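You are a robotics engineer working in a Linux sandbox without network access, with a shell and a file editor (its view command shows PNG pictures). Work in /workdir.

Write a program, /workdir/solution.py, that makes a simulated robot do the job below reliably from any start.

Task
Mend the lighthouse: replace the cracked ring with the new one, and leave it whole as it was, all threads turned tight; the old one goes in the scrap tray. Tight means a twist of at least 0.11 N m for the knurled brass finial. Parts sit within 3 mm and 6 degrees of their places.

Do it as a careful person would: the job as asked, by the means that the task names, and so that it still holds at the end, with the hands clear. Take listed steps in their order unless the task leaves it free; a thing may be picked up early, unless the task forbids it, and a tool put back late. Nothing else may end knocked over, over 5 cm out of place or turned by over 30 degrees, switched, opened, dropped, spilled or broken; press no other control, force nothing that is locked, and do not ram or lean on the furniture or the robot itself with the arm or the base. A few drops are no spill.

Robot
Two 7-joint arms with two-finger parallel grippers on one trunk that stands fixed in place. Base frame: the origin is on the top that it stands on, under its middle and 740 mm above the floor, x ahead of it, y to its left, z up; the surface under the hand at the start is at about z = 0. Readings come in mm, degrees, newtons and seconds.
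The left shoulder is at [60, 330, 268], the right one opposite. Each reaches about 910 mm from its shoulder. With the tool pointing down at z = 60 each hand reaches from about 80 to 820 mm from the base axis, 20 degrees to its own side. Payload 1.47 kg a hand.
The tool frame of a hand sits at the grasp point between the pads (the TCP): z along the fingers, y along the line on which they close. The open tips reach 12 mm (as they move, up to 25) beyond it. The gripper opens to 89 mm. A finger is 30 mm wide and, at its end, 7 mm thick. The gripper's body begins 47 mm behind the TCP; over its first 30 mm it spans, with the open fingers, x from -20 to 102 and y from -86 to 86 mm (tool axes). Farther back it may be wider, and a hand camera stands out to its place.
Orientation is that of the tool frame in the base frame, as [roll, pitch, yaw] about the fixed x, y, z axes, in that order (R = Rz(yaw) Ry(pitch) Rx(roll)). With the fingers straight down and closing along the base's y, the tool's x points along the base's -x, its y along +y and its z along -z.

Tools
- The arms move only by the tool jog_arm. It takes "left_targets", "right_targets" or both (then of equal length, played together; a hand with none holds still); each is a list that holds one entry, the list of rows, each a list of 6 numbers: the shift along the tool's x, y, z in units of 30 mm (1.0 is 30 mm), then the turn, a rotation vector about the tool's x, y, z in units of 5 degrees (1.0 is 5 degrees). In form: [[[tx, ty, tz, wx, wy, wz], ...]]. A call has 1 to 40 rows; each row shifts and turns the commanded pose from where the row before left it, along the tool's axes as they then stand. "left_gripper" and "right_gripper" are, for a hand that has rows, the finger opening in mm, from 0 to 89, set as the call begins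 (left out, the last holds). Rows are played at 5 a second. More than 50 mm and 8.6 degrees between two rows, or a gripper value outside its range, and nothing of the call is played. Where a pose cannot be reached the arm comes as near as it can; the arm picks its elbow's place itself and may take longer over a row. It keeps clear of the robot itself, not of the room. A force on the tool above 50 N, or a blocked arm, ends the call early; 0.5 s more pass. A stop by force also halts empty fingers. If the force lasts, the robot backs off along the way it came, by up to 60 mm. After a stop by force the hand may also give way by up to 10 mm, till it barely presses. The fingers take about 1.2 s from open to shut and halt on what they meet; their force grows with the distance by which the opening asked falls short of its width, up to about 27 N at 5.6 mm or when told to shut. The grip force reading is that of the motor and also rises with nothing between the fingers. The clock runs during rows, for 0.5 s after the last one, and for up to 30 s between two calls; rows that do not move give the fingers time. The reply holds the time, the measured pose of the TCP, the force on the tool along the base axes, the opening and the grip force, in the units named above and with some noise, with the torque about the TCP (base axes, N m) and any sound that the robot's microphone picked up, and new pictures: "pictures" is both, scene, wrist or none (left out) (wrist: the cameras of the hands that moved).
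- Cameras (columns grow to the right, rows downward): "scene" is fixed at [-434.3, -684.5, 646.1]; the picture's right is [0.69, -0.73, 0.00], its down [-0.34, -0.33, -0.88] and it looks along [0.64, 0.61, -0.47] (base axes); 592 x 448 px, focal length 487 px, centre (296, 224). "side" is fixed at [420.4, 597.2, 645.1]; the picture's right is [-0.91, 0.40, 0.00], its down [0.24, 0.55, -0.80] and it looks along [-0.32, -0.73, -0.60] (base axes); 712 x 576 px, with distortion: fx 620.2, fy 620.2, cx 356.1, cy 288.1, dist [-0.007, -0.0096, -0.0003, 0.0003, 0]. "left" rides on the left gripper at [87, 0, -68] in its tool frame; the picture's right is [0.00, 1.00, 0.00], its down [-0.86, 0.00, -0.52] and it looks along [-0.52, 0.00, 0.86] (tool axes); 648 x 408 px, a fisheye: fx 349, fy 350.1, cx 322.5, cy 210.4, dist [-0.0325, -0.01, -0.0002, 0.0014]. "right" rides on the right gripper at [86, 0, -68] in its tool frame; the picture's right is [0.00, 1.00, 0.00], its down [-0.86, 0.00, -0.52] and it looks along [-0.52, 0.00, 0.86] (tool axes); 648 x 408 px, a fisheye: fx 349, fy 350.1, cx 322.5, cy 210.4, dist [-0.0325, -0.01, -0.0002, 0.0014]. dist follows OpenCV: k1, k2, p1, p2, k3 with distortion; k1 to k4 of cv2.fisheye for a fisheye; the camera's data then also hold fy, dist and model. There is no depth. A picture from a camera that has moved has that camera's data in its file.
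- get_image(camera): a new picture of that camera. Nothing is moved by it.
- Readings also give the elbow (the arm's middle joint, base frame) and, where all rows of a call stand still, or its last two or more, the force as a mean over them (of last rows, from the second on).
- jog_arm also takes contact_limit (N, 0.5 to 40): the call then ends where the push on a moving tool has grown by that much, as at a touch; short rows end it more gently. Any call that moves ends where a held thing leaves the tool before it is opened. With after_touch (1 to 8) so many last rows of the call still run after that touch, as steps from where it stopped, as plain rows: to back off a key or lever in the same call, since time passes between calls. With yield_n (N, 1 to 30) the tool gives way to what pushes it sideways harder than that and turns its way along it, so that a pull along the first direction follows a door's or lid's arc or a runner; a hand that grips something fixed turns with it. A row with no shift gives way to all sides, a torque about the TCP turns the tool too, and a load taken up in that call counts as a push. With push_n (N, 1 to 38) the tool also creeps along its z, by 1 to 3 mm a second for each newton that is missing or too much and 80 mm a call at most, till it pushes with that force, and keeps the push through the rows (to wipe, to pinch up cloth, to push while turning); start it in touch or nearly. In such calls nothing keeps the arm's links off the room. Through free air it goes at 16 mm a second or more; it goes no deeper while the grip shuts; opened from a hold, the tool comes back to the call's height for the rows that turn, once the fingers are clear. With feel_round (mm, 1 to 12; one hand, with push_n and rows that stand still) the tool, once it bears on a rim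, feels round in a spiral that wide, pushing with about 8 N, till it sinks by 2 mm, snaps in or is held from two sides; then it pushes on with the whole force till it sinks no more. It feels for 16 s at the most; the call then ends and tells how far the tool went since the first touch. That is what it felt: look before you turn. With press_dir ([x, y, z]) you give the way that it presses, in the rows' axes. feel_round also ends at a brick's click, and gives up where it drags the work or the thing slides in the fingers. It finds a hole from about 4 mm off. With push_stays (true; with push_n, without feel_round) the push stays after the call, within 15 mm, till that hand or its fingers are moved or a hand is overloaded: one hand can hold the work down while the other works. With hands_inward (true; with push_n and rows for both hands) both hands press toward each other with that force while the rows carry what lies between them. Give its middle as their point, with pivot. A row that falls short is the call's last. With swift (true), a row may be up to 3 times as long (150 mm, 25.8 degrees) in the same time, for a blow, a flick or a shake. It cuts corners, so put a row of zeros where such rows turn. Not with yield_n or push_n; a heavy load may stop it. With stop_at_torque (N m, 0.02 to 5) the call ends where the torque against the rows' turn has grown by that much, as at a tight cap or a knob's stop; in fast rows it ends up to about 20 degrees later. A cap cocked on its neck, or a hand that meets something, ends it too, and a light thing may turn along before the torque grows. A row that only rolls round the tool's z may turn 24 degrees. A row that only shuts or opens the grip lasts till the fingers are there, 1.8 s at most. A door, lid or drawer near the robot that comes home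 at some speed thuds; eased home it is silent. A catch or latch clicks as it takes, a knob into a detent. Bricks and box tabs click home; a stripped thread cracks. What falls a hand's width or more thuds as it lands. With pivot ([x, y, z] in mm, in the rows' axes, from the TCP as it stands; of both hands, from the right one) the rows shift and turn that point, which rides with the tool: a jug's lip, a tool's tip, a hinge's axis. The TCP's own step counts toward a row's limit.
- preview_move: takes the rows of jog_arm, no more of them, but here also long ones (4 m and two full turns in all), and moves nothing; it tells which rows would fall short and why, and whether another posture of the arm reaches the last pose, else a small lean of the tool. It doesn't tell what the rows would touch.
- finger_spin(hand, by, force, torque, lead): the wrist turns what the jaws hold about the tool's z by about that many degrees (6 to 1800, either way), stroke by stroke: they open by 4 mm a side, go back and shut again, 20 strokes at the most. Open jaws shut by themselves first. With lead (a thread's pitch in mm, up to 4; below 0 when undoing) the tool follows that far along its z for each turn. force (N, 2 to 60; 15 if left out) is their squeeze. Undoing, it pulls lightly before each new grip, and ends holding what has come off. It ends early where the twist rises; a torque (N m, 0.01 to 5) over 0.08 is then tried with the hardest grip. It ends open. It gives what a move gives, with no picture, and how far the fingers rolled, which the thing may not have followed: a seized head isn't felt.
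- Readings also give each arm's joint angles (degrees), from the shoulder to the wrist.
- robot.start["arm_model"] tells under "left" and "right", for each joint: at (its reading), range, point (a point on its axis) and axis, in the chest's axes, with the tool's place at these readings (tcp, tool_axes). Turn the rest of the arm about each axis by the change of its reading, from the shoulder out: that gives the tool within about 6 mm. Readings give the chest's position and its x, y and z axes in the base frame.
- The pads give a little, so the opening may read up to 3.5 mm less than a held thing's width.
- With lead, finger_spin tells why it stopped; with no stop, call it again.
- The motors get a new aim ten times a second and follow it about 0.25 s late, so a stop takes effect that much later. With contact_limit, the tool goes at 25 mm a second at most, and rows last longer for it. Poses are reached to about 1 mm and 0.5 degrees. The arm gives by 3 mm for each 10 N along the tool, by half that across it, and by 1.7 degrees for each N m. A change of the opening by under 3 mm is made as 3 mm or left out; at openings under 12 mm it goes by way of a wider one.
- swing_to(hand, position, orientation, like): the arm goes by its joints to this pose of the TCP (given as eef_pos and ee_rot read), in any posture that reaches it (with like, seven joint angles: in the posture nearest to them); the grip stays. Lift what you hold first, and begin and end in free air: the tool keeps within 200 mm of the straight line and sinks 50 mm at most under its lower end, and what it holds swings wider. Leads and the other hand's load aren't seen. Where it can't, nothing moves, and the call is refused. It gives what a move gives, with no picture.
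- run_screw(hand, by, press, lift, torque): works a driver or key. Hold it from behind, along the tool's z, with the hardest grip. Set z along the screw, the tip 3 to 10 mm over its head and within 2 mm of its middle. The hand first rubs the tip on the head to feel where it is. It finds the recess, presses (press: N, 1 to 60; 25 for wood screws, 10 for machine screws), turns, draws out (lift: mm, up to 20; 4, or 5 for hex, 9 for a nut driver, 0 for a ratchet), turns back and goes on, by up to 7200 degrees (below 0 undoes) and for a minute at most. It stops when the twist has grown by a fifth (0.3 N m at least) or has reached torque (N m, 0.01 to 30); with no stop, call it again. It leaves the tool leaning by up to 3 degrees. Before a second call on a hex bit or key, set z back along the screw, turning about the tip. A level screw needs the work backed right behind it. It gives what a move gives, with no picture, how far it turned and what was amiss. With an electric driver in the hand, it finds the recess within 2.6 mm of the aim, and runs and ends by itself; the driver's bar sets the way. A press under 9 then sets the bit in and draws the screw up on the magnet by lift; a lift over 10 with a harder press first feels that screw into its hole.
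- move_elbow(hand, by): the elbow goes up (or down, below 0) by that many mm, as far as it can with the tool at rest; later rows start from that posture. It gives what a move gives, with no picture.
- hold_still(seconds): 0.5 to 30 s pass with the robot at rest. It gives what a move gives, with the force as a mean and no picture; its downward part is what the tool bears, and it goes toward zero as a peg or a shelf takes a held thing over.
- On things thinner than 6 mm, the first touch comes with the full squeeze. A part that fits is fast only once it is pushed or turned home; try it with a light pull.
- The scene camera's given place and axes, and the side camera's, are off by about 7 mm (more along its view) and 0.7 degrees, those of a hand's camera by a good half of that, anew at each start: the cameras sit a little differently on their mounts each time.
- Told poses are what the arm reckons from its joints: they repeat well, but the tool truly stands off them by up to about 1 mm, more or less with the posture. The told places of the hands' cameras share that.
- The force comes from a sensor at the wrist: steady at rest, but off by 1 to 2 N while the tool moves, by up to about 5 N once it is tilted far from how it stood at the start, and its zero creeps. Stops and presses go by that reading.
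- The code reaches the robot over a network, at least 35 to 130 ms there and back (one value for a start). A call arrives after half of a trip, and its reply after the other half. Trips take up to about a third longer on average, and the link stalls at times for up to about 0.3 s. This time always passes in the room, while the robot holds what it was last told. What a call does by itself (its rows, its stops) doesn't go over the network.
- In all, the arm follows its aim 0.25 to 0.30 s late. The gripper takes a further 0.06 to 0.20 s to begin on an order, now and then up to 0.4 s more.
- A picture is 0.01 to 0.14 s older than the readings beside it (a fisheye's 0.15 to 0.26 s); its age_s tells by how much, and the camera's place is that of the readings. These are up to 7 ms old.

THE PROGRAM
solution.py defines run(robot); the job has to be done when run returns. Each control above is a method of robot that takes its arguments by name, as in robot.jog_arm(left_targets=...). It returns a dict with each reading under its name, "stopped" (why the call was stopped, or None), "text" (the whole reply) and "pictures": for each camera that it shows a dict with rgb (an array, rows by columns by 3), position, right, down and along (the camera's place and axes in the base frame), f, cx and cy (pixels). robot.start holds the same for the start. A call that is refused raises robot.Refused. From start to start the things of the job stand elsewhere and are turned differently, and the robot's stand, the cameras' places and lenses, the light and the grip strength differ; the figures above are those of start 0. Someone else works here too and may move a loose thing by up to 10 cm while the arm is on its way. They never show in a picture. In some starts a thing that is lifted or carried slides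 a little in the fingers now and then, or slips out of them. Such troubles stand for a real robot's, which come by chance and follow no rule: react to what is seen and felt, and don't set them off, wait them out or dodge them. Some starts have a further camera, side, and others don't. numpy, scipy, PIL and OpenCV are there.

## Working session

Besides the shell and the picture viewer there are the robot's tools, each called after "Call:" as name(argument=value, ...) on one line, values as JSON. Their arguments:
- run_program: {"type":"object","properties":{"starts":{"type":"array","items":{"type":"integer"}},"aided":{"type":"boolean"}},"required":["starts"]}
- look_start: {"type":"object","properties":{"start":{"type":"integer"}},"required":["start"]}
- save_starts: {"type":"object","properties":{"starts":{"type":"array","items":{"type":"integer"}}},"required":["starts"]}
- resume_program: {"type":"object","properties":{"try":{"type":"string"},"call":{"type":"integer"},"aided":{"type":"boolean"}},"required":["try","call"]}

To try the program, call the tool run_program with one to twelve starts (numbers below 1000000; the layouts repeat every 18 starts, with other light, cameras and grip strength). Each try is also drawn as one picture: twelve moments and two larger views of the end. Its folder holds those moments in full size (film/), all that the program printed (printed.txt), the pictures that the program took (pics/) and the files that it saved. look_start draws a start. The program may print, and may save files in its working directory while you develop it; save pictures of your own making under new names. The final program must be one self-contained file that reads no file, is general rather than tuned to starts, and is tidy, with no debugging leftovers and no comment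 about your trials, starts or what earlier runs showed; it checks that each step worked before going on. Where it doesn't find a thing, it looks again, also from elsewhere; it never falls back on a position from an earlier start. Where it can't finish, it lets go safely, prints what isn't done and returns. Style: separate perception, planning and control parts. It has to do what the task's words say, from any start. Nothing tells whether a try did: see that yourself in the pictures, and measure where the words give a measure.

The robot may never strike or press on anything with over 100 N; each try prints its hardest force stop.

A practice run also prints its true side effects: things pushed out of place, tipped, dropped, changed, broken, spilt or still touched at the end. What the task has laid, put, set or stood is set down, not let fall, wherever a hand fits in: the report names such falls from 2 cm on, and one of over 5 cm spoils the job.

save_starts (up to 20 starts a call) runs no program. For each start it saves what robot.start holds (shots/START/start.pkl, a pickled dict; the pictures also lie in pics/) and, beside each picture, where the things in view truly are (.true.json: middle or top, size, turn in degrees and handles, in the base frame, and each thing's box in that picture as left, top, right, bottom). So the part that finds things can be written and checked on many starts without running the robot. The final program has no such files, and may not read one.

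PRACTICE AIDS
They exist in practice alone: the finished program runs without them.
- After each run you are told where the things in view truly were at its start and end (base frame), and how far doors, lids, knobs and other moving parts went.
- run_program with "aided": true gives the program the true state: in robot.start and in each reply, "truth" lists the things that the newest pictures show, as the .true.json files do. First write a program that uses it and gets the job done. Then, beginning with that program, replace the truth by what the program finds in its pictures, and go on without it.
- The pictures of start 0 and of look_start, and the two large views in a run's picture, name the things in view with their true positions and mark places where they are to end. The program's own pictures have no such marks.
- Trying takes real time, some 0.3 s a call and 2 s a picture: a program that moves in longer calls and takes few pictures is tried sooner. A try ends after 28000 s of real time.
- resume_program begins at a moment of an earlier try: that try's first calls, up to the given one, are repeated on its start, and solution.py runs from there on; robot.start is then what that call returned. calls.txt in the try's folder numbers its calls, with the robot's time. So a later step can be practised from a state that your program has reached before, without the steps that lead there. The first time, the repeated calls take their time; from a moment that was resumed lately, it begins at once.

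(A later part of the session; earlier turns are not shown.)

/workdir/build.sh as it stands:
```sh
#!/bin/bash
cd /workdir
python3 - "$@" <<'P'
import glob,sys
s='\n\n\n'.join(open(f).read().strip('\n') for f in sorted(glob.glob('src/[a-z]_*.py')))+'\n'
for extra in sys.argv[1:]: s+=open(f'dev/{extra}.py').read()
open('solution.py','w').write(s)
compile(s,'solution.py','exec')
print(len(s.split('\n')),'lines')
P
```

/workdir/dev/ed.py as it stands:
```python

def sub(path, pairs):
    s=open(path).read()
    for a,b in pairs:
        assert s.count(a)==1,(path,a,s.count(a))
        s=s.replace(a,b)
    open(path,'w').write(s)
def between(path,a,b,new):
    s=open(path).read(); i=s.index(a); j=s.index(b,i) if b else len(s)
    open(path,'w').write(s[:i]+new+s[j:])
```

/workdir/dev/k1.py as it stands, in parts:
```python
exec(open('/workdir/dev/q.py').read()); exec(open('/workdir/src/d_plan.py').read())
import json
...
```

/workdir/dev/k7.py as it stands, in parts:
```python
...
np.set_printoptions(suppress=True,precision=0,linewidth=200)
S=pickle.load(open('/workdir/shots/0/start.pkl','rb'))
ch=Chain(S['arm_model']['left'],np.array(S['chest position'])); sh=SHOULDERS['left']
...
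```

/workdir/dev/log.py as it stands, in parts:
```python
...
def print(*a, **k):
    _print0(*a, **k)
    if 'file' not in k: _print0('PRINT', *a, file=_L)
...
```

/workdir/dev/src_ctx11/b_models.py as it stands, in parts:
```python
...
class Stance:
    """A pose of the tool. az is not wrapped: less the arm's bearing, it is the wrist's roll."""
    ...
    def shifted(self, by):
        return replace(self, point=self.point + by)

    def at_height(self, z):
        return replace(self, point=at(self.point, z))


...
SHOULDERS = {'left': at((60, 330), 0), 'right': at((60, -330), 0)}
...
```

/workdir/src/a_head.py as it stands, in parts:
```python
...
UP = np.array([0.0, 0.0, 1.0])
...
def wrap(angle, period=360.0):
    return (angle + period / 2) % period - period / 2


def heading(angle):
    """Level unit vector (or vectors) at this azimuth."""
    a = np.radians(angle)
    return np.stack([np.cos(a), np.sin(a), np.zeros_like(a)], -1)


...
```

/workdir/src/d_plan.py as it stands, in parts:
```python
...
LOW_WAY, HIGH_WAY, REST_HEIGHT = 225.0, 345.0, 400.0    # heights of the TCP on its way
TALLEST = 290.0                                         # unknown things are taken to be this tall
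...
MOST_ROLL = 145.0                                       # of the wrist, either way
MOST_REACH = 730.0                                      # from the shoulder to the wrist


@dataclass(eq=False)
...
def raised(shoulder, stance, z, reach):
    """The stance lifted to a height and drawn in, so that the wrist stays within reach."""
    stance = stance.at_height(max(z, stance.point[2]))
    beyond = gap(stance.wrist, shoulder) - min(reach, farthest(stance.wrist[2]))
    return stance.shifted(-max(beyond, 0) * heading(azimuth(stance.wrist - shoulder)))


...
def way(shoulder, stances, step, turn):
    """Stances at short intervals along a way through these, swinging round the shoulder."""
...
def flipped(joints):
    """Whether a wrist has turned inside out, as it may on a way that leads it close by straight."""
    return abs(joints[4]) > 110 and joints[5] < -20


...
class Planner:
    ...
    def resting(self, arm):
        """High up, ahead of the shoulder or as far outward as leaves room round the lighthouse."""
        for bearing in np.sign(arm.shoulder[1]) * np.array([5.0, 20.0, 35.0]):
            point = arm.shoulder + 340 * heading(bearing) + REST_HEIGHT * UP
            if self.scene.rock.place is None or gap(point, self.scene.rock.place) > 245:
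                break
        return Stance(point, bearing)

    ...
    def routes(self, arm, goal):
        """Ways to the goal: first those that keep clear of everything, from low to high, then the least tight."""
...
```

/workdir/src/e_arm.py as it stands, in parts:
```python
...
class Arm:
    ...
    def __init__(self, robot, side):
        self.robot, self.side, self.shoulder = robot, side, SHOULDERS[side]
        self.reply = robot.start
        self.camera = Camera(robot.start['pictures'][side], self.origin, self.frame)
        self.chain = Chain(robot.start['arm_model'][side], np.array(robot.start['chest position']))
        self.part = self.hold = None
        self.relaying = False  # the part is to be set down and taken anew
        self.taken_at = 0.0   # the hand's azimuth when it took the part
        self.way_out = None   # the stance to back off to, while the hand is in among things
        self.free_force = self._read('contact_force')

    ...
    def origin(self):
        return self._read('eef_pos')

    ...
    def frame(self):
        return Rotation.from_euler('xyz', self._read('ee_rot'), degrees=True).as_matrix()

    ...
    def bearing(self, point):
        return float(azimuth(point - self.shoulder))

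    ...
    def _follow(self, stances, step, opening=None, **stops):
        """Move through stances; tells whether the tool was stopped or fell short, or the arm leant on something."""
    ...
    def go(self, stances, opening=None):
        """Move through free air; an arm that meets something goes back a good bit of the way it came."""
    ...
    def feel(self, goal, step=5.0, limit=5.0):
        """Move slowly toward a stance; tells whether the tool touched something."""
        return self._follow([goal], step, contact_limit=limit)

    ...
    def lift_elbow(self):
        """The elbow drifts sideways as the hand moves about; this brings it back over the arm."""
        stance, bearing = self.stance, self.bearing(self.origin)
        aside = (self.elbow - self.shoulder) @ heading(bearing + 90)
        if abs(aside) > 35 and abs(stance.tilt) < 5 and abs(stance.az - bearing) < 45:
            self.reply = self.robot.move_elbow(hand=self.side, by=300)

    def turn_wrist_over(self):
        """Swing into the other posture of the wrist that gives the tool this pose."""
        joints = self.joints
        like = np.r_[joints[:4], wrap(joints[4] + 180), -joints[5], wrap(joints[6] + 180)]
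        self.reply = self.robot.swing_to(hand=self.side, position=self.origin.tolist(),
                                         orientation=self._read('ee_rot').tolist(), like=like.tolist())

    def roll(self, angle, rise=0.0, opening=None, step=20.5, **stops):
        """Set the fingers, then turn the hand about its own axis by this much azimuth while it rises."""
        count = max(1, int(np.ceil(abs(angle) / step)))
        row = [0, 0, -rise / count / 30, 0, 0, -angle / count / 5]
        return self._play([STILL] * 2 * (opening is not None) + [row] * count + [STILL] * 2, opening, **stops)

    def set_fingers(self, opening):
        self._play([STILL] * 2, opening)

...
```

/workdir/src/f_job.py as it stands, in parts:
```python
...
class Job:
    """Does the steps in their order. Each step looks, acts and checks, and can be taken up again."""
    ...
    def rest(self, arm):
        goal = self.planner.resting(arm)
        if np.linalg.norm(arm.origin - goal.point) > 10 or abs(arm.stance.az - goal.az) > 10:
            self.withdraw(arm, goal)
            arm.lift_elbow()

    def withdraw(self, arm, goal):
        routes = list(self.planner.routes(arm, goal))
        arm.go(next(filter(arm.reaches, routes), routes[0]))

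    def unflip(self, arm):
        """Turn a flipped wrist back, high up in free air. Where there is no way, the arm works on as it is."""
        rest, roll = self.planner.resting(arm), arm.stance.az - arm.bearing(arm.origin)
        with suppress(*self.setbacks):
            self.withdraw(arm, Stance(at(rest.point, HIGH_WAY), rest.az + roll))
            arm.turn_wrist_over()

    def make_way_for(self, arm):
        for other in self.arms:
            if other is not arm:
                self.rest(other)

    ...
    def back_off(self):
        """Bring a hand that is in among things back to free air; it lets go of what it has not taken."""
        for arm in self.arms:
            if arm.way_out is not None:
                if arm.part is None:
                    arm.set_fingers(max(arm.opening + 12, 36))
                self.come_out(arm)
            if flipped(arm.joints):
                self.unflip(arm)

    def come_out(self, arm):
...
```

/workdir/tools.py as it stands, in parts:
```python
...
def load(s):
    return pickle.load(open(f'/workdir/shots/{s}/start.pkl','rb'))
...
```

```bash
cd /workdir && head -50 runs/060_start222/log.txt | cut -c1-260
```

```text
PRINT joints [  9.1   5.7 -18.1 141.7 147.4 -51.8 -39.6]
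PIC 0 look
4 496.5 l go<withdraw [338.2, 525.3, 345.6] [179.8, -0.1, 118.2] F [0.1, 0.2, -0.8] T -0.01 op 50.0 21.9 J [72, -24, -82, 96, 155, -87, -69] E [14, 127] 
6 497.9 l go<withdraw [338.2, 524.6, 344.8] [180.0, 0.4, 118.2] F [0.3, 0.1, -0.6] T -0.01 op 50.0 22.0 J [72, -25, -82, 96, 155, -87, -69] E [14, 129] 
   plan best<put<deliver<bring 22 1.2s ['l [210. 540.] roll 40 tilt -30 sw 0.0 c 2.8+0.7'] 1.5
8 502.3 l go<travel [214.5, 480.1, 124.6] [-179.7, -30.0, 94.2] F [0.4, 0.1, -0.6] T 0.02 op 50.0 22.5 J [43, -18, -36, 165, 126, -53, -34] E [-18, 60] 
PIC 1 look<set_down<deliver<bring
   held red [-5.6 -4.3 33.8] -30.0 score 0.87 change [ 1.9 -4.3  3.9] 
   fit grey [205.5 541.2   0. ] 0.94 moved 4.7 
11 505.0 l go<trim [214.3, 477.0, 126.8] [179.8, -30.0, 94.5] F [0.1, 0.2, -1.1] T 0.0 op 50.0 22.3 J [44, -19, -35, 165, 127, -54, -34] E [-21, 63] 
12 510.1 l feel<go_in [210.0, 529.1, 43.6] [-179.6, -30.0, 94.3] F [0.2, 0.2, -0.9] T 0.01 op 50.0 21.9 J [38, 6, -41, 170, 101, -26, -10] E [78, -17] 
13 512.7 l feel<set_down [211.2, 530.0, 38.9] [179.9, -30.1, 94.5] F [0.3, 0.3, -0.1] T 0.02 op 50.0 22.2 J [64, 22, -68, 165, 126, -12, -35] E [98, -95] stopped in row 6 (left hand): the force on the tool changed by as much
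14 513.8 l wait<relieve<set_down<deliver [211.1, 530.0, 38.9] [179.9, -30.1, 94.5] F [0.3, 0.5, -0.1] T 0.01 op 50.0 22.1 J [64, 22, -68, 165, 126, -12, -35] E [98, -95] 
15 515.2 l set_fingers<let_go<set_down [211.1, 530.0, 38.9] [179.9, -30.1, 94.5] F [0.1, 0.2, 0.0] T 0.0 op 63.1 0.2 J [64, 22, -68, 165, 126, -12, -35] E [98, -95] 
16 516.9 l go<come_out [213.9, 476.6, 127.1] [179.6, -30.0, 94.7] F [-0.1, 0.0, 0.1] T -0.01 op 63.1 0.0 J [128, 22, -133, 159, 156, -36, -72] E [-18, -84] 
PIC 2 look<set_down<deliver<bring
   fit red [205.9 542.7   4. ] 0.88 moved 1.0 
19   preview no: left hand would fall short: row 4 (row 4: joint 3, 5 at its end (1 is at the shoulder); short by 21.0 mm and 5.0 degrees; another posture of the arm r
20   preview no: left hand would fall short: row 4 (row 4: joint 3, 5 at its end (1 is at the shoulder); short by 21.0 mm and 5.0 degrees; another posture of the arm r
21   preview no: left hand would fall short: row 5 (row 5: joint 3, 5 at its end (1 is at the shoulder); short by 22.0 mm and 5.0 degrees; another posture of the arm r
22   preview no: left hand would fall short: row 5 (row 5: joint 3, 5 at its end (1 is at the shoulder); short by 22.0 mm and 5.0 degrees; another posture of the arm r
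23   preview no: left hand would fall short: row 5 (row 5: joint 3, 5 at its end (1 is at the shoulder); short by 20.0 mm and 5.0 degrees; another posture of the arm r
24   preview no: left hand would fall short: row 5 (row 5: joint 3, 5 at its end (1 is at the shoulder); short by 20.0 mm and 5.0 degrees; another posture of the arm r
25   preview no: left hand would fall short: row 5 (row 5: joint 3, 5 at its end (1 is at the shoulder); short by 18.0 mm and 5.0 degrees; another posture of the arm r
26   preview no: left hand would fall short: row 5 (row 5: joint 3, 5 at its end (1 is at the shoulder); short by 18.0 mm and 5.0 degrees; another posture of the arm r
27   preview no: left hand would fall short: row 6 (row 6: joint 3, 5 at its end (1 is at the shoulder); short by 10.0 mm and 5.0 degrees; another posture of the arm r
28   preview no: left hand would fall short: row 6 (row 6: joint 3, 5 at its end (1 is at the shoulder); short by 10.0 mm and 5.0 degrees; another posture of the arm r
29 521.1 l go<withdraw [327.9, 522.3, 323.5] [-178.5, -4.7, 86.7] F [0.2, 0.3, -0.3] T 0.0 op 63.1 0.1 J [144, 1, -176, 102, 175, -77, -124] E [40, 25] 
30 522.7 l wait<go<withdraw<unflip [327.7, 522.3, 323.6] [-178.6, -4.7, 86.8] F [0.3, 0.2, 0.1] T 0.0 op 63.1 0.2 J [144, 1, -176, 102, 175, -77, -124] E [40, 25] 
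31 525.5 l go<withdraw [213.3, 476.6, 127.3] [-179.9, -30.0, 94.5] F [0.4, 0.2, 0.0] T 0.03 op 63.1 0.0 J [129, 21, -133, 159, 155, -37, -72] E [-16, -82] 
32   preview no: left hand would fall short: row 4 (row 4: joint 3, 5 at its end (1 is at the shoulder); short by 32.0 mm and 5.0 degrees; another posture of the arm r
33   preview no: left hand would fall short: row 4 (row 4: joint 3, 5 at its end (1 is at the shoulder); short by 32.0 mm and 5.0 degrees; another posture of the arm r
34   preview no: left hand would fall short: row 5 (row 5: joint 3, 5 at its end (1 is at the shoulder); short by 22.0 mm and 5.0 degrees; another posture of the arm r
35   preview no: left hand would fall short: row 5 (row 5: joint 3, 5 at its end (1 is at the shoulder); short by 22.0 mm and 5.0 degrees; another posture of the arm r
36   preview no: left hand would fall short: row 5 (row 5: joint 3, 5 at its end (1 is at the shoulder); short by 20.0 mm and 5.0 degrees; another posture of the arm r
37   preview no: left hand would fall short: row 5 (row 5: joint 3, 5 at its end (1 is at the shoulder); short by 20.0 mm and 5.0 degrees; another posture of the arm r
38   preview no: left hand would fall short: row 5 (row 5: joint 3, 5 at its end (1 is at the shoulder); short by 18.0 mm and 5.0 degrees; another posture of the arm r
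39   preview no: left hand would fall short: row 5 (row 5: joint 3, 5 at its end (1 is at the shoulder); short by 18.0 mm and 5.0 degrees; another posture of the arm r
40   preview no: left hand would fall short: row 6 (row 6: joint 3, 5 at its end (1 is at the shoulder); short by 22.0 mm and 6.0 degrees; another posture of the arm r
41   preview no: left hand would fall short: row 6 (row 6: joint 3, 5 at its end (1 is at the shoulder); short by 22.0 mm and 6.0 degrees; another posture of the arm r
42 528.4 l go<withdraw [326.5, 521.7, 324.4] [-178.5, -4.8, 86.7] F [0.3, 0.4, -0.2] T 0.0 op 63.1 0.0 J [133, 1, -165, 102, 175, -77, -124] E [39, 23] 
43 530.0 l wait<go<withdraw<unflip [326.5, 521.4, 324.3] [-178.5, -4.9, 86.7] F [0.2, 0.4, -0.1] T -0.01 op 63.1 0.1 J [133, 1, -165, 102, 175, -77, -124] E [39, 23] 
44 532.8 l go<withdraw [212.6, 477.4, 127.2] [180.0, -30.0, 94.6] F [0.1, 0.4, 0.1] T 0.01 op 63.1 0.0 J [128, 22, -133, 159, 156, -37, -72] E [-18, -84] 
45   preview no: left hand would fall short: row 4, 5 (row 4: joint 3, 5 at its end (1 is at the shoulder); short by 30.0 mm and 8.0 degrees; another posture of the ar
46   preview no: left hand would fall short: row 4, 5 (row 4: joint 3, 5 at its end (1 is at the shoulder); short by 30.0 mm and 8.0 degrees; another posture of the ar
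47   preview no: left hand would fall short: row 5, 6 (row 5: joint 3, 5 at its end (1 is at the shoulder); short by 10.0 mm and 4.0 degrees; another posture of the ar
48   preview no: left hand would fall short: row 5, 6 (row 5: joint 3, 5 at its end (1 is at the shoulder); short by 10.0 mm and 4.0 degrees; another posture of the ar
49   preview no: left hand would fall short: row 5, 6 (row 5: joint 3, 5 at its end (1 is at the shoulder); short by 9.0 mm and 4.0 degrees; another posture of the arm
50   preview no: left hand would fall short: row 5, 6 (row 5: joint 3, 5 at its end (1 is at the shoulder); short by 9.0 mm and 4.0 degrees; another posture of the arm
51   preview no: left hand would fall short: row 5, 6 (row 5: joint 3, 5 at its end (1 is at the shoulder); short by 8.0 mm and 4.0 degrees; another posture of the arm
```

```bash
cd /workdir && cat > dev/e222d.py <<'E'

import pickle
np.set_printoptions(suppress=True, precision=0, linewidth=200)
def run(robot):
    class R:
        Refused = robot.Refused
        def __getattr__(s, n): return getattr(robot, n)
    r = R()
    r.start = dict(robot.hold_still(seconds=0.5), pictures={h: robot.get_image(camera=h)['pictures'][h] for h in SHOULDERS}, arm_model=pickle.load(open('/workdir/shots/0/start.pkl', 'rb'))['arm_model'])
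    job = Job(r); L = job.arms[0]
    def swing(goal, like):
        t = L.reply['t']
        try:
            L.reply = robot.swing_to(hand='left', position=goal.point.tolist(), orientation=Rotation.from_matrix(goal.frame).as_euler('xyz', degrees=True).tolist(), like=[float(v) for v in like])
            print('   swung', round(L.reply['t'] - t, 1), L.joints, 'E', L.elbow - L.shoulder, L.reply['stopped'], L.opening); return True
        except robot.Refused as e:
            print('   refused', str(e)[:200]); return False
    def other(j): return np.r_[j[:4], wrap(j[4] + 180), -j[5], wrap(j[6] + 180)]
    print(L.stance, L.joints)
    s = L.stance
    L.go([s.at_height(345)]); print(L.stance, L.joints, L.elbow - L.shoulder)
    s = L.stance; b = L.bearing(s.point)
    for name, goal in (('place', s), ('up', s.at_height(400)), ('tilt0', replace(s, tilt=0)), ('low', s.at_height(300)), ('out', s.shifted(100 * heading(b))), ('rest', Stance(L.shoulder + 340 * heading(35) + 400 * UP, 35))):
        for lname, like in (('other', other(L.joints)), ('usual', [b, -25, 0, 113, 0, 90, goal.az - b])):
            print(name, lname)
            if swing(goal, like) and not flipped(L.joints): return
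E
./build.sh e222d
```

```text
2073 lines
```

Call:
resume_program(try="053_start222", call=259)

```text
start 222: the program ran to its end; ended at 494 s after 16 calls; force stops 0; side effects: mayak old is still touched; picture: runs/061_start222/film.png
truly, at the start (base frame, mm): new ring middle [270.0, 378.0, 15.0], turned 126.0 degrees; railed gallery middle [240.0, 250.0, 92.0], turned -90.0 degrees; lighthouse lantern middle [240.0, 250.0, 103.0], turned -90.0 degrees; lighthouse roof middle [240.0, 250.0, 127.0], turned -90.0 degrees; knurled brass finial middle [240.0, 250.0, 148.0], turned -90.0 degrees; cracked ring middle [240.0, 250.0, 67.0], turned -90.0 degrees; mayak scrap top [210.0, 540.0, 4.0], turned -85.0 degrees; leaflet middle [467.0, -3.0, 133.0], turned -78.0 degrees; scrap tray middle [210.0, 540.0, 13.0], turned -85.0 degrees; glue bottle middle [645.0, 650.0, 60.0], turned -90.0 degrees; lighthouse rock middle [240.0, 250.0, 73.0], turned -90.0 degrees
truly, at the end (base frame, mm): new ring middle [270.0, 378.0, 15.0], turned 126.0 degrees; railed gallery middle [540.0, 310.0, 10.0], turned -98.0 degrees; lighthouse lantern middle [400.0, 509.0, 14.0], turned -71.0 degrees; lighthouse roof middle [200.0, 28.0, 10.0], turned -161.0 degrees; knurled brass finial middle [421.0, 370.0, 11.0], turned -168.0 degrees; cracked ring middle [240.0, 505.0, 326.0], turned 109.0 degrees; mayak scrap top [210.0, 540.0, 4.0], turned -85.0 degrees; scrap tray middle [210.0, 540.0, 13.0], turned -85.0 degrees; lighthouse rock middle [240.0, 250.0, 73.0], turned -90.0 degrees
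Stance(point=array([248., 495., 125.]), az=np.float64(124.85015111183114), tilt=np.float64(-30.100066203747286)) [  9.   6. -18. 142. 147. -52. -40.]
Stance(point=array([247., 495., 345.]), az=np.float64(124.70030214774077), tilt=np.float64(-29.900264206561413)) [  8. -14. -18. 120. 149. -88. -59.] [-17.  19. 565.]
place other
   refused it found no way there; nothing moved
place usual
   refused it found no way there; nothing moved
up other
   refused it found no way there; nothing moved
up usual
   refused it found no way there; nothing moved
tilt0 other
   refused it found no way there; nothing moved
tilt0 usual
   refused it found no way there; nothing moved
low other
   refused it found no way there; nothing moved
low usual
   refused it found no way there; nothing moved
out other
   refused it found no way there; nothing moved
out usual
   refused it found no way there; nothing moved
rest other
   refused it found no way there; nothing moved
rest usual
   refused it found no way there; nothing moved
```

```bash
cd /workdir && python3 - <<'E'
exec(open('dev/ed.py').read())
import shutil; shutil.copy('dev/e222d.py','dev/e222e.py')
sub('dev/e222e.py', [("    s = L.stance\n    L.go([s.at_height(345)])", "    s = L.stance\n    L.feel(s.shifted(104 * s.frame[:, 2]), 4, 3); L.set_fingers(65); L.go([s]); print(L.joints)\n    L.go([s.at_height(345)])"),
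("for name, goal in (('place', s),", "for name, goal in (('rest', Stance(L.shoulder + 340 * heading(35) + 400 * UP, 35)), ('place', s),"),
("(('other', other(L.joints)), ('usual', [b, -25, 0, 113, 0, 90, goal.az - b]))", "(('usual', [b, -25, 0, 113, 0, 90, goal.az - b]), ('other', other(L.joints)))")])
E
./build.sh e222e
```

```text
2074 lines
```

Call:
resume_program(try="053_start222", call=259)

```text
start 222: the program ran to its end; ended at 509 s after 8 calls; force stops 0; side effects: none; picture: runs/062_start222/film.png
truly, at the start (base frame, mm): new ring middle [270.0, 378.0, 15.0], turned 126.0 degrees; railed gallery middle [240.0, 250.0, 92.0], turned -90.0 degrees; lighthouse lantern middle [240.0, 250.0, 103.0], turned -90.0 degrees; lighthouse roof middle [240.0, 250.0, 127.0], turned -90.0 degrees; knurled brass finial middle [240.0, 250.0, 148.0], turned -90.0 degrees; cracked ring middle [240.0, 250.0, 67.0], turned -90.0 degrees; mayak scrap top [210.0, 540.0, 4.0], turned -85.0 degrees; leaflet middle [467.0, -3.0, 133.0], turned -78.0 degrees; scrap tray middle [210.0, 540.0, 13.0], turned -85.0 degrees; glue bottle middle [645.0, 650.0, 60.0], turned -90.0 degrees; lighthouse rock middle [240.0, 250.0, 73.0], turned -90.0 degrees
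truly, at the end (base frame, mm): new ring middle [270.0, 378.0, 15.0], turned 126.0 degrees; railed gallery middle [540.0, 310.0, 10.0], turned -98.0 degrees; lighthouse lantern middle [400.0, 509.0, 14.0], turned -71.0 degrees; lighthouse roof middle [200.0, 28.0, 10.0], turned -161.0 degrees; knurled brass finial middle [421.0, 370.0, 11.0], turned -168.0 degrees; cracked ring middle [213.0, 546.0, 19.0], turned 109.0 degrees; mayak scrap top [210.0, 540.0, 4.0], turned -85.0 degrees; scrap tray middle [210.0, 540.0, 13.0], turned -85.0 degrees
Stance(point=array([248., 495., 125.]), az=np.float64(124.85015111183114), tilt=np.float64(-30.100066203747286)) [  9.   6. -18. 142. 147. -52. -40.]
[  8.   6. -16. 142. 147. -52. -39.]
Stance(point=array([248., 496., 345.]), az=np.float64(124.79999999999998), tilt=np.float64(-30.100000000000005)) [  7. -13. -16. 119. 150. -88. -59.] [-14.  17. 565.]
rest usual
   swung 7.1 [ 10. -31. -31. 112. -15.  95.  17.] E [-105.   46.  543.] None 65.2
```

```bash
cd /workdir && python3 - <<'E'
exec(open('dev/ed.py').read())
sub('src/d_plan.py', [("MOST_REACH = 730.0                                      # from the shoulder to the wrist\n", "MOST_REACH = 730.0                                      # from the shoulder to the wrist\nUSUAL_JOINTS = [0, -25, 0, 113, 0, 90, 0]               # of an arm at rest\n")])
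between('src/e_arm.py', '    def turn_wrist_over', '    def roll(', '''    def unflip(self, goal):
        """Go high up, and from there by the joints to a stance in the usual posture, if there is a way."""
        self._follow([raised(self.shoulder, self.stance, HIGH_WAY, 420)], 40)
        if self.origin[2] > TALLEST:
            angles = Rotation.from_matrix(goal.frame).as_euler('xyz', degrees=True)
            with suppress(self.robot.Refused):
                self.reply = self.robot.swing_to(hand=self.side, position=goal.point.tolist(),
                                                 orientation=angles.tolist(), like=USUAL_JOINTS)
                self.lift_elbow()

''')
between('src/f_job.py', '            self.withdraw(arm, goal)\n', '    def make_way_for', '''            routes = list(self.planner.routes(arm, goal))
            arm.go(next(filter(arm.reaches, routes), routes[0]))
            arm.lift_elbow()

''')
sub('src/f_job.py', [('''            if flipped(arm.joints):
                self.unflip(arm)
''', '''            if arm.part is None and flipped(arm.joints):
                arm.unflip(self.planner.resting(arm))
''')])
E
./build.sh; diff dev/final_v3.py solution.py; ./build.sh log e222c
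```

```text
2041 lines
7c7
< from contextlib import contextmanager
---
> from contextlib import contextmanager, suppress
800a801
> USUAL_JOINTS = [0, -25, 0, 113, 0, 90, 0]               # of an arm at rest
922a924,928
> def flipped(joints):
>     """Whether a wrist has turned inside out, as it may on a way that leads it close by straight."""
>     return abs(joints[4]) > 110 and joints[5] < -20
> 
> 
1040c1046
<             + 4 * ramp(to_go, 10, 0) + 2 * ramp(jerk, 25, 60) + 8 * ramp(misses.max(), 3, 12)
---
>             + 4 * ramp(to_go, 10, 0) + 2 * ramp(jerk, 25, 60) + 8 * ramp(misses.max(), 3, 12) + 6 * flipped(joints[-1])
1367c1373
<         """Move through stances; tells whether the tool was stopped or fell short."""
---
>         """Move through stances; tells whether the tool was stopped or fell short, or the arm leant on something."""
1371c1377,1378
<             if self._play(self._rows(steps[k:k + 38]) + [STILL] * 2 * (k + 38 >= len(steps)), opening, **stops):
---
>             rows = self._rows(steps[k:k + 38]) + [STILL] * 2 * (k + 38 >= len(steps))
>             if self._play(rows, opening, **stops) or 'leant on' in self.reply['text']:
1428a1436,1445
>     def unflip(self, goal):
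>         """Go high up, and from there by the joints to a stance in the usual posture, if there is a way."""
>         self._follow([raised(self.shoulder, self.stance, HIGH_WAY, 420)], 40)
>         if self.origin[2] > TALLEST:
>             angles = Rotation.from_matrix(goal.frame).as_euler('xyz', degrees=True)
>             with suppress(self.robot.Refused):
>                 self.reply = self.robot.swing_to(hand=self.side, position=goal.point.tolist(),
>                                                  orientation=angles.tolist(), like=USUAL_JOINTS)
>                 self.lift_elbow()
> 
1541a1559,1560
>             if arm.part is None and flipped(arm.joints):
>                 arm.unflip(self.planner.resting(arm))
1709a1729
>             self.back_off()
2162 lines
```

Call:
resume_program(try="053_start222", call=259)

```text
start 222: the program ran to its end; ended at 1121 s after 337 calls; force stops 0; side effects: none; picture: runs/063_start222/film.png
truly, at the start (base frame, mm): new ring middle [270.0, 378.0, 15.0], turned 126.0 degrees; railed gallery middle [240.0, 250.0, 92.0], turned -90.0 degrees; lighthouse lantern middle [240.0, 250.0, 103.0], turned -90.0 degrees; lighthouse roof middle [240.0, 250.0, 127.0], turned -90.0 degrees; knurled brass finial middle [240.0, 250.0, 148.0], turned -90.0 degrees; cracked ring middle [240.0, 250.0, 67.0], turned -90.0 degrees; mayak scrap top [210.0, 540.0, 4.0], turned -85.0 degrees; leaflet middle [467.0, -3.0, 133.0], turned -78.0 degrees; scrap tray middle [210.0, 540.0, 13.0], turned -85.0 degrees; glue bottle middle [645.0, 650.0, 60.0], turned -90.0 degrees; lighthouse rock middle [240.0, 250.0, 73.0], turned -90.0 degrees
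truly, at the end (base frame, mm): new ring middle [239.0, 251.0, 67.0], turned 2.0 degrees; railed gallery middle [239.0, 250.0, 92.0], turned -92.0 degrees; lighthouse lantern middle [239.0, 250.0, 103.0], turned -92.0 degrees; lighthouse roof middle [238.0, 249.0, 127.0], turned -92.0 degrees; knurled brass finial middle [239.0, 250.0, 148.0], turned -95.0 degrees; cracked ring middle [209.0, 542.0, 19.0], turned 89.0 degrees; mayak scrap top [210.0, 540.0, 4.0], turned -85.0 degrees; scrap tray middle [210.0, 540.0, 13.0], turned -85.0 degrees
joints [  9.1   5.7 -18.1 141.7 147.4 -51.8 -39.6]
The finial bore a twist of 0.15 N m.
The lighthouse is mended.
calls 334 pics 42 real 667
```

```bash
cd /workdir && head -40 runs/063_start222/log.txt | cut -c1-230; grep -c leant runs/063_start222/log.txt; grep -n "unflip\|hardest" runs/063_start222/log.txt | cut -c1-250
```

```text
PRINT joints [  9.1   5.7 -18.1 141.7 147.4 -51.8 -39.6]
PIC 0 look
   plan best<put<deliver<bring 22 1.0s ['l [210. 540.] roll 50 tilt -30 sw 0.0 c 2.2+0.0'] 1.5
4 495.4 l go<travel [225.3, 481.1, 124.7] [179.7, -30.0, 104.3] F [0.1, 0.1, -0.8] T 0.01 op 50.0 21.9 J [14, -7, -12, 157, 137, -48, -39] E [13, 8] 
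PIC 1 look<set_down<deliver<bring
   held red [-6.  -4.3 34.5] -28.6 score 0.87 change [ 1.5 -4.3  4.6] 
   fit grey [205.4 540.6   0. ] 0.93 moved 4.7 
7 497.9 l go<trim [224.9, 481.5, 129.2] [-179.9, -28.3, 104.2] F [0.1, 0.1, -0.8] T 0.0 op 50.0 22.5 J [13, -9, -14, 156, 138, -48, -44] E [4, 12] 
8 503.1 l feel<go_in [212.2, 530.8, 44.4] [-179.9, -28.8, 104.6] F [0.0, 0.2, -0.8] T 0.0 op 50.0 22.2 J [10, 8, -18, 162, 115, -29, -21] E [94, 0] 
9 505.1 l feel<set_down [213.0, 531.0, 39.1] [180.0, -28.8, 104.6] F [0.2, 0.0, 0.6] T 0.0 op 50.0 21.8 J [10, 9, -18, 162, 113, -28, -18] E [100, -2] stopped in row 7 (left hand): the force on the tool changed by as much
10 506.2 l wait<relieve<set_down<deliver [213.0, 531.0, 39.1] [180.0, -28.8, 104.7] F [0.4, 0.2, 0.3] T 0.01 op 50.0 22.0 J [10, 9, -18, 162, 113, -28, -18] E [100, -2] 
11 507.6 l set_fingers<let_go<set_down [212.5, 531.0, 39.0] [180.0, -28.8, 104.6] F [0.2, 0.3, 0.1] T 0.01 op 63.1 0.0 J [10, 9, -18, 162, 113, -28, -18] E [100, -2] 
12 509.2 l go<come_out [223.9, 481.8, 129.3] [179.7, -28.5, 104.6] F [0.0, 0.5, 0.2] T 0.0 op 63.1 0.0 J [12, -9, -12, 156, 138, -48, -43] E [4, 11] 
PIC 2 look<set_down<deliver<bring
   fit red [204.4 542.    4. ] 0.92 moved 1.9 
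15 512.7 l unflip<back_off [224.0, 482.1, 345.6] [-179.7, -28.6, 104.3] F [0.2, 0.3, -0.1] T 0.01 op 63.1 0.0 J [13, -26, -15, 129, 145, -86, -70] E [-82, 33] 
16 516.9 l unflip<back_off [338.0, 524.9, 400.0] [-179.9, 0.1, 35.3] F [0.4, 0.2, 0.1] T -0.01 op 63.1 0.0 J [-14, -25, -14, 112, -6, 92, 7] E [-83, -7] 
17 517.8 l lift_elbow<unflip<back_off [338.3, 524.6, 399.8] [-179.9, 0.1, 35.2] F [0.5, 0.2, -0.2] T 0.0 op 63.1 0.0 J [-14, -25, -14, 112, -6, 92, 7] E [-83, -7] 
   plan pick<fetch<bring 1112 1.5s ['l [270. 378.] roll 40 tilt 20 sw 0.0 c 0.3+0.0', 'r [240. 250.] roll 30 tilt -30 sw 0.0 c 1.1+0.0'] 6.0
   plan best<sweep<calibrate<fetch 23 1.4s ['l [240. 250.] roll -90 tilt 0 sw 180 c 2.9+11.5'] 2.0
   plan best<lookout<calibrate<fetch 15 0.8s ['l [240. 250.] roll -20 tilt 0 sw 0.0 c 1.9+10.7'] 2.0
   plan best<lookout<calibrate<fetch 13 0.5s ['l [240. 250.] roll 40 tilt 0 sw 0.0 c 3.6+1.7'] 2.0
23 527.0 l go<travel [239.6, 251.1, 309.5] [-179.7, -0.1, -44.3] F [0.2, 0.5, 0.0] T 0.0 op 88.8 0.1 J [17, -58, 3, 146, 3, 91, -25] E [-211, 61] 
PIC 3 look<calibrate<fetch<bring
26 532.2 l go<travel [335.0, 277.1, 200.5] [179.7, 0.4, 16.2] F [0.5, 0.5, -0.2] T -0.01 op 88.8 0.0 J [-3, -38, 12, 154, 9, 64, 18] E [-140, -19] 
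27 533.1 l lift_elbow<travel<calibrate<fetch [335.1, 277.1, 200.7] [179.7, 0.3, 16.2] F [0.4, 0.1, -0.2] T 0.0 op 88.8 0.0 J [-3, -38, 12, 153, 9, 64, 18] E [-140, -19] 
PIC 4 look<calibrate<fetch<bring
30 540.6 l go<travel [240.0, 250.2, 199.3] [-179.9, 0.1, -114.0] F [0.4, 0.3, 0.1] T 0.0 op 88.8 0.1 J [36, -61, -10, 165, -9, 76, -80] E [-181, 147] 
PIC 5 look<calibrate<fetch<bring
33 548.7 l go<travel [240.3, 250.5, 199.8] [-179.8, -0.2, 65.9] F [0.3, 0.2, 0.2] T 0.0 op 88.8 0.0 J [-15, -70, 30, 163, 28, 85, 58] E [-243, -95] 
PIC 6 look<calibrate<fetch<bring
36 554.2 l go<travel [239.5, 250.0, 199.5] [179.9, 0.0, -23.8] F [0.4, 0.1, 0.1] T 0.0 op 88.8 0.0 J [10, -61, 11, 165, 10, 76, -10] E [-231, 32] 
37 555.2 l lift_elbow<travel<calibrate<fetch [239.7, 250.0, 199.6] [179.9, 0.1, -23.8] F [0.4, 0.5, -0.2] T -0.01 op 88.8 0.0 J [19, -60, 4, 165, 3, 75, -3] E [-218, 72] 
PIC 7 look<calibrate<fetch<bring
40 561.2 l go<travel [296.6, 413.0, 139.7] [-179.9, 20.1, 52.8] F [0.4, 0.0, -0.1] T -0.02 op 72.8 0.1 J [-13, -21, -13, 152, 4, 67, 25] E [-63, -1] 
PIC 8 look<take<fetch<bring
   fit red [269.2 378.    0. ] 0.92 moved 0.8 
43 567.8 l feel<go_in [275.0, 384.3, 40.1] [-179.9, 20.1, 52.7] F [0.1, 0.4, -0.1] T 0.01 op 72.8 0.1 J [-9, -11, -12, 163, 10, 45, 21] E [-8, 10] 
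PIC 9 look<take<fetch<bring
   fit red [268.6 377.9   0. ] 0.69 moved 0.6 
0
16:15 512.7 l unflip<back_off [224.0, 482.1, 345.6] [-179.7, -28.6, 104.3] F [0.2, 0.3, -0.1] T 0.01 op 63.1 0.0 J [13, -26, -15, 129, 145, -86, -70] E [-82, 33] 
17:16 516.9 l unflip<back_off [338.0, 524.9, 400.0] [-179.9, 0.1, 35.3] F [0.4, 0.2, 0.1] T -0.01 op 63.1 0.0 J [-14, -25, -14, 112, -6, 92, 7] E [-83, -7] 
18:17 517.8 l lift_elbow<unflip<back_off [338.3, 524.6, 399.8] [-179.9, 0.1, 35.2] F [0.5, 0.2, -0.2] T 0.0 op 63.1 0.0 J [-14, -25, -14, 112, -6, 92, 7] E [-83, -7] 
```

```bash
cd /workdir && grep -n "leant" runs/05[4-8]*/printed.txt runs/05[4-8]*/log.txt runs/060*/log.txt 2>/dev/null | cut -c1-330 | head -12; ls runs | tail -14
```

```text
runs/057_start222/printed.txt:1:['t: 531.1', "left joints allow a turn about the tool's z of: [160.0, -210.0]", 'the left forearm leant on something, up to 12 N', 'hardest press of base, trunk or arm so far: 57 N', 'stops so far: 1'] [318.3, 335.6, 112.3] [179.2, -28.2, 132.9] [33.0, 20.7, -20.7, 123.8, 169.4, -60.2, -28.0] [194
053_start221
053_start222
053_start223
053_start224
054_start222
055_start222
056_start222
057_start222
058_start222
059_start3
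060_start222
061_start222
062_start222
063_start222
```

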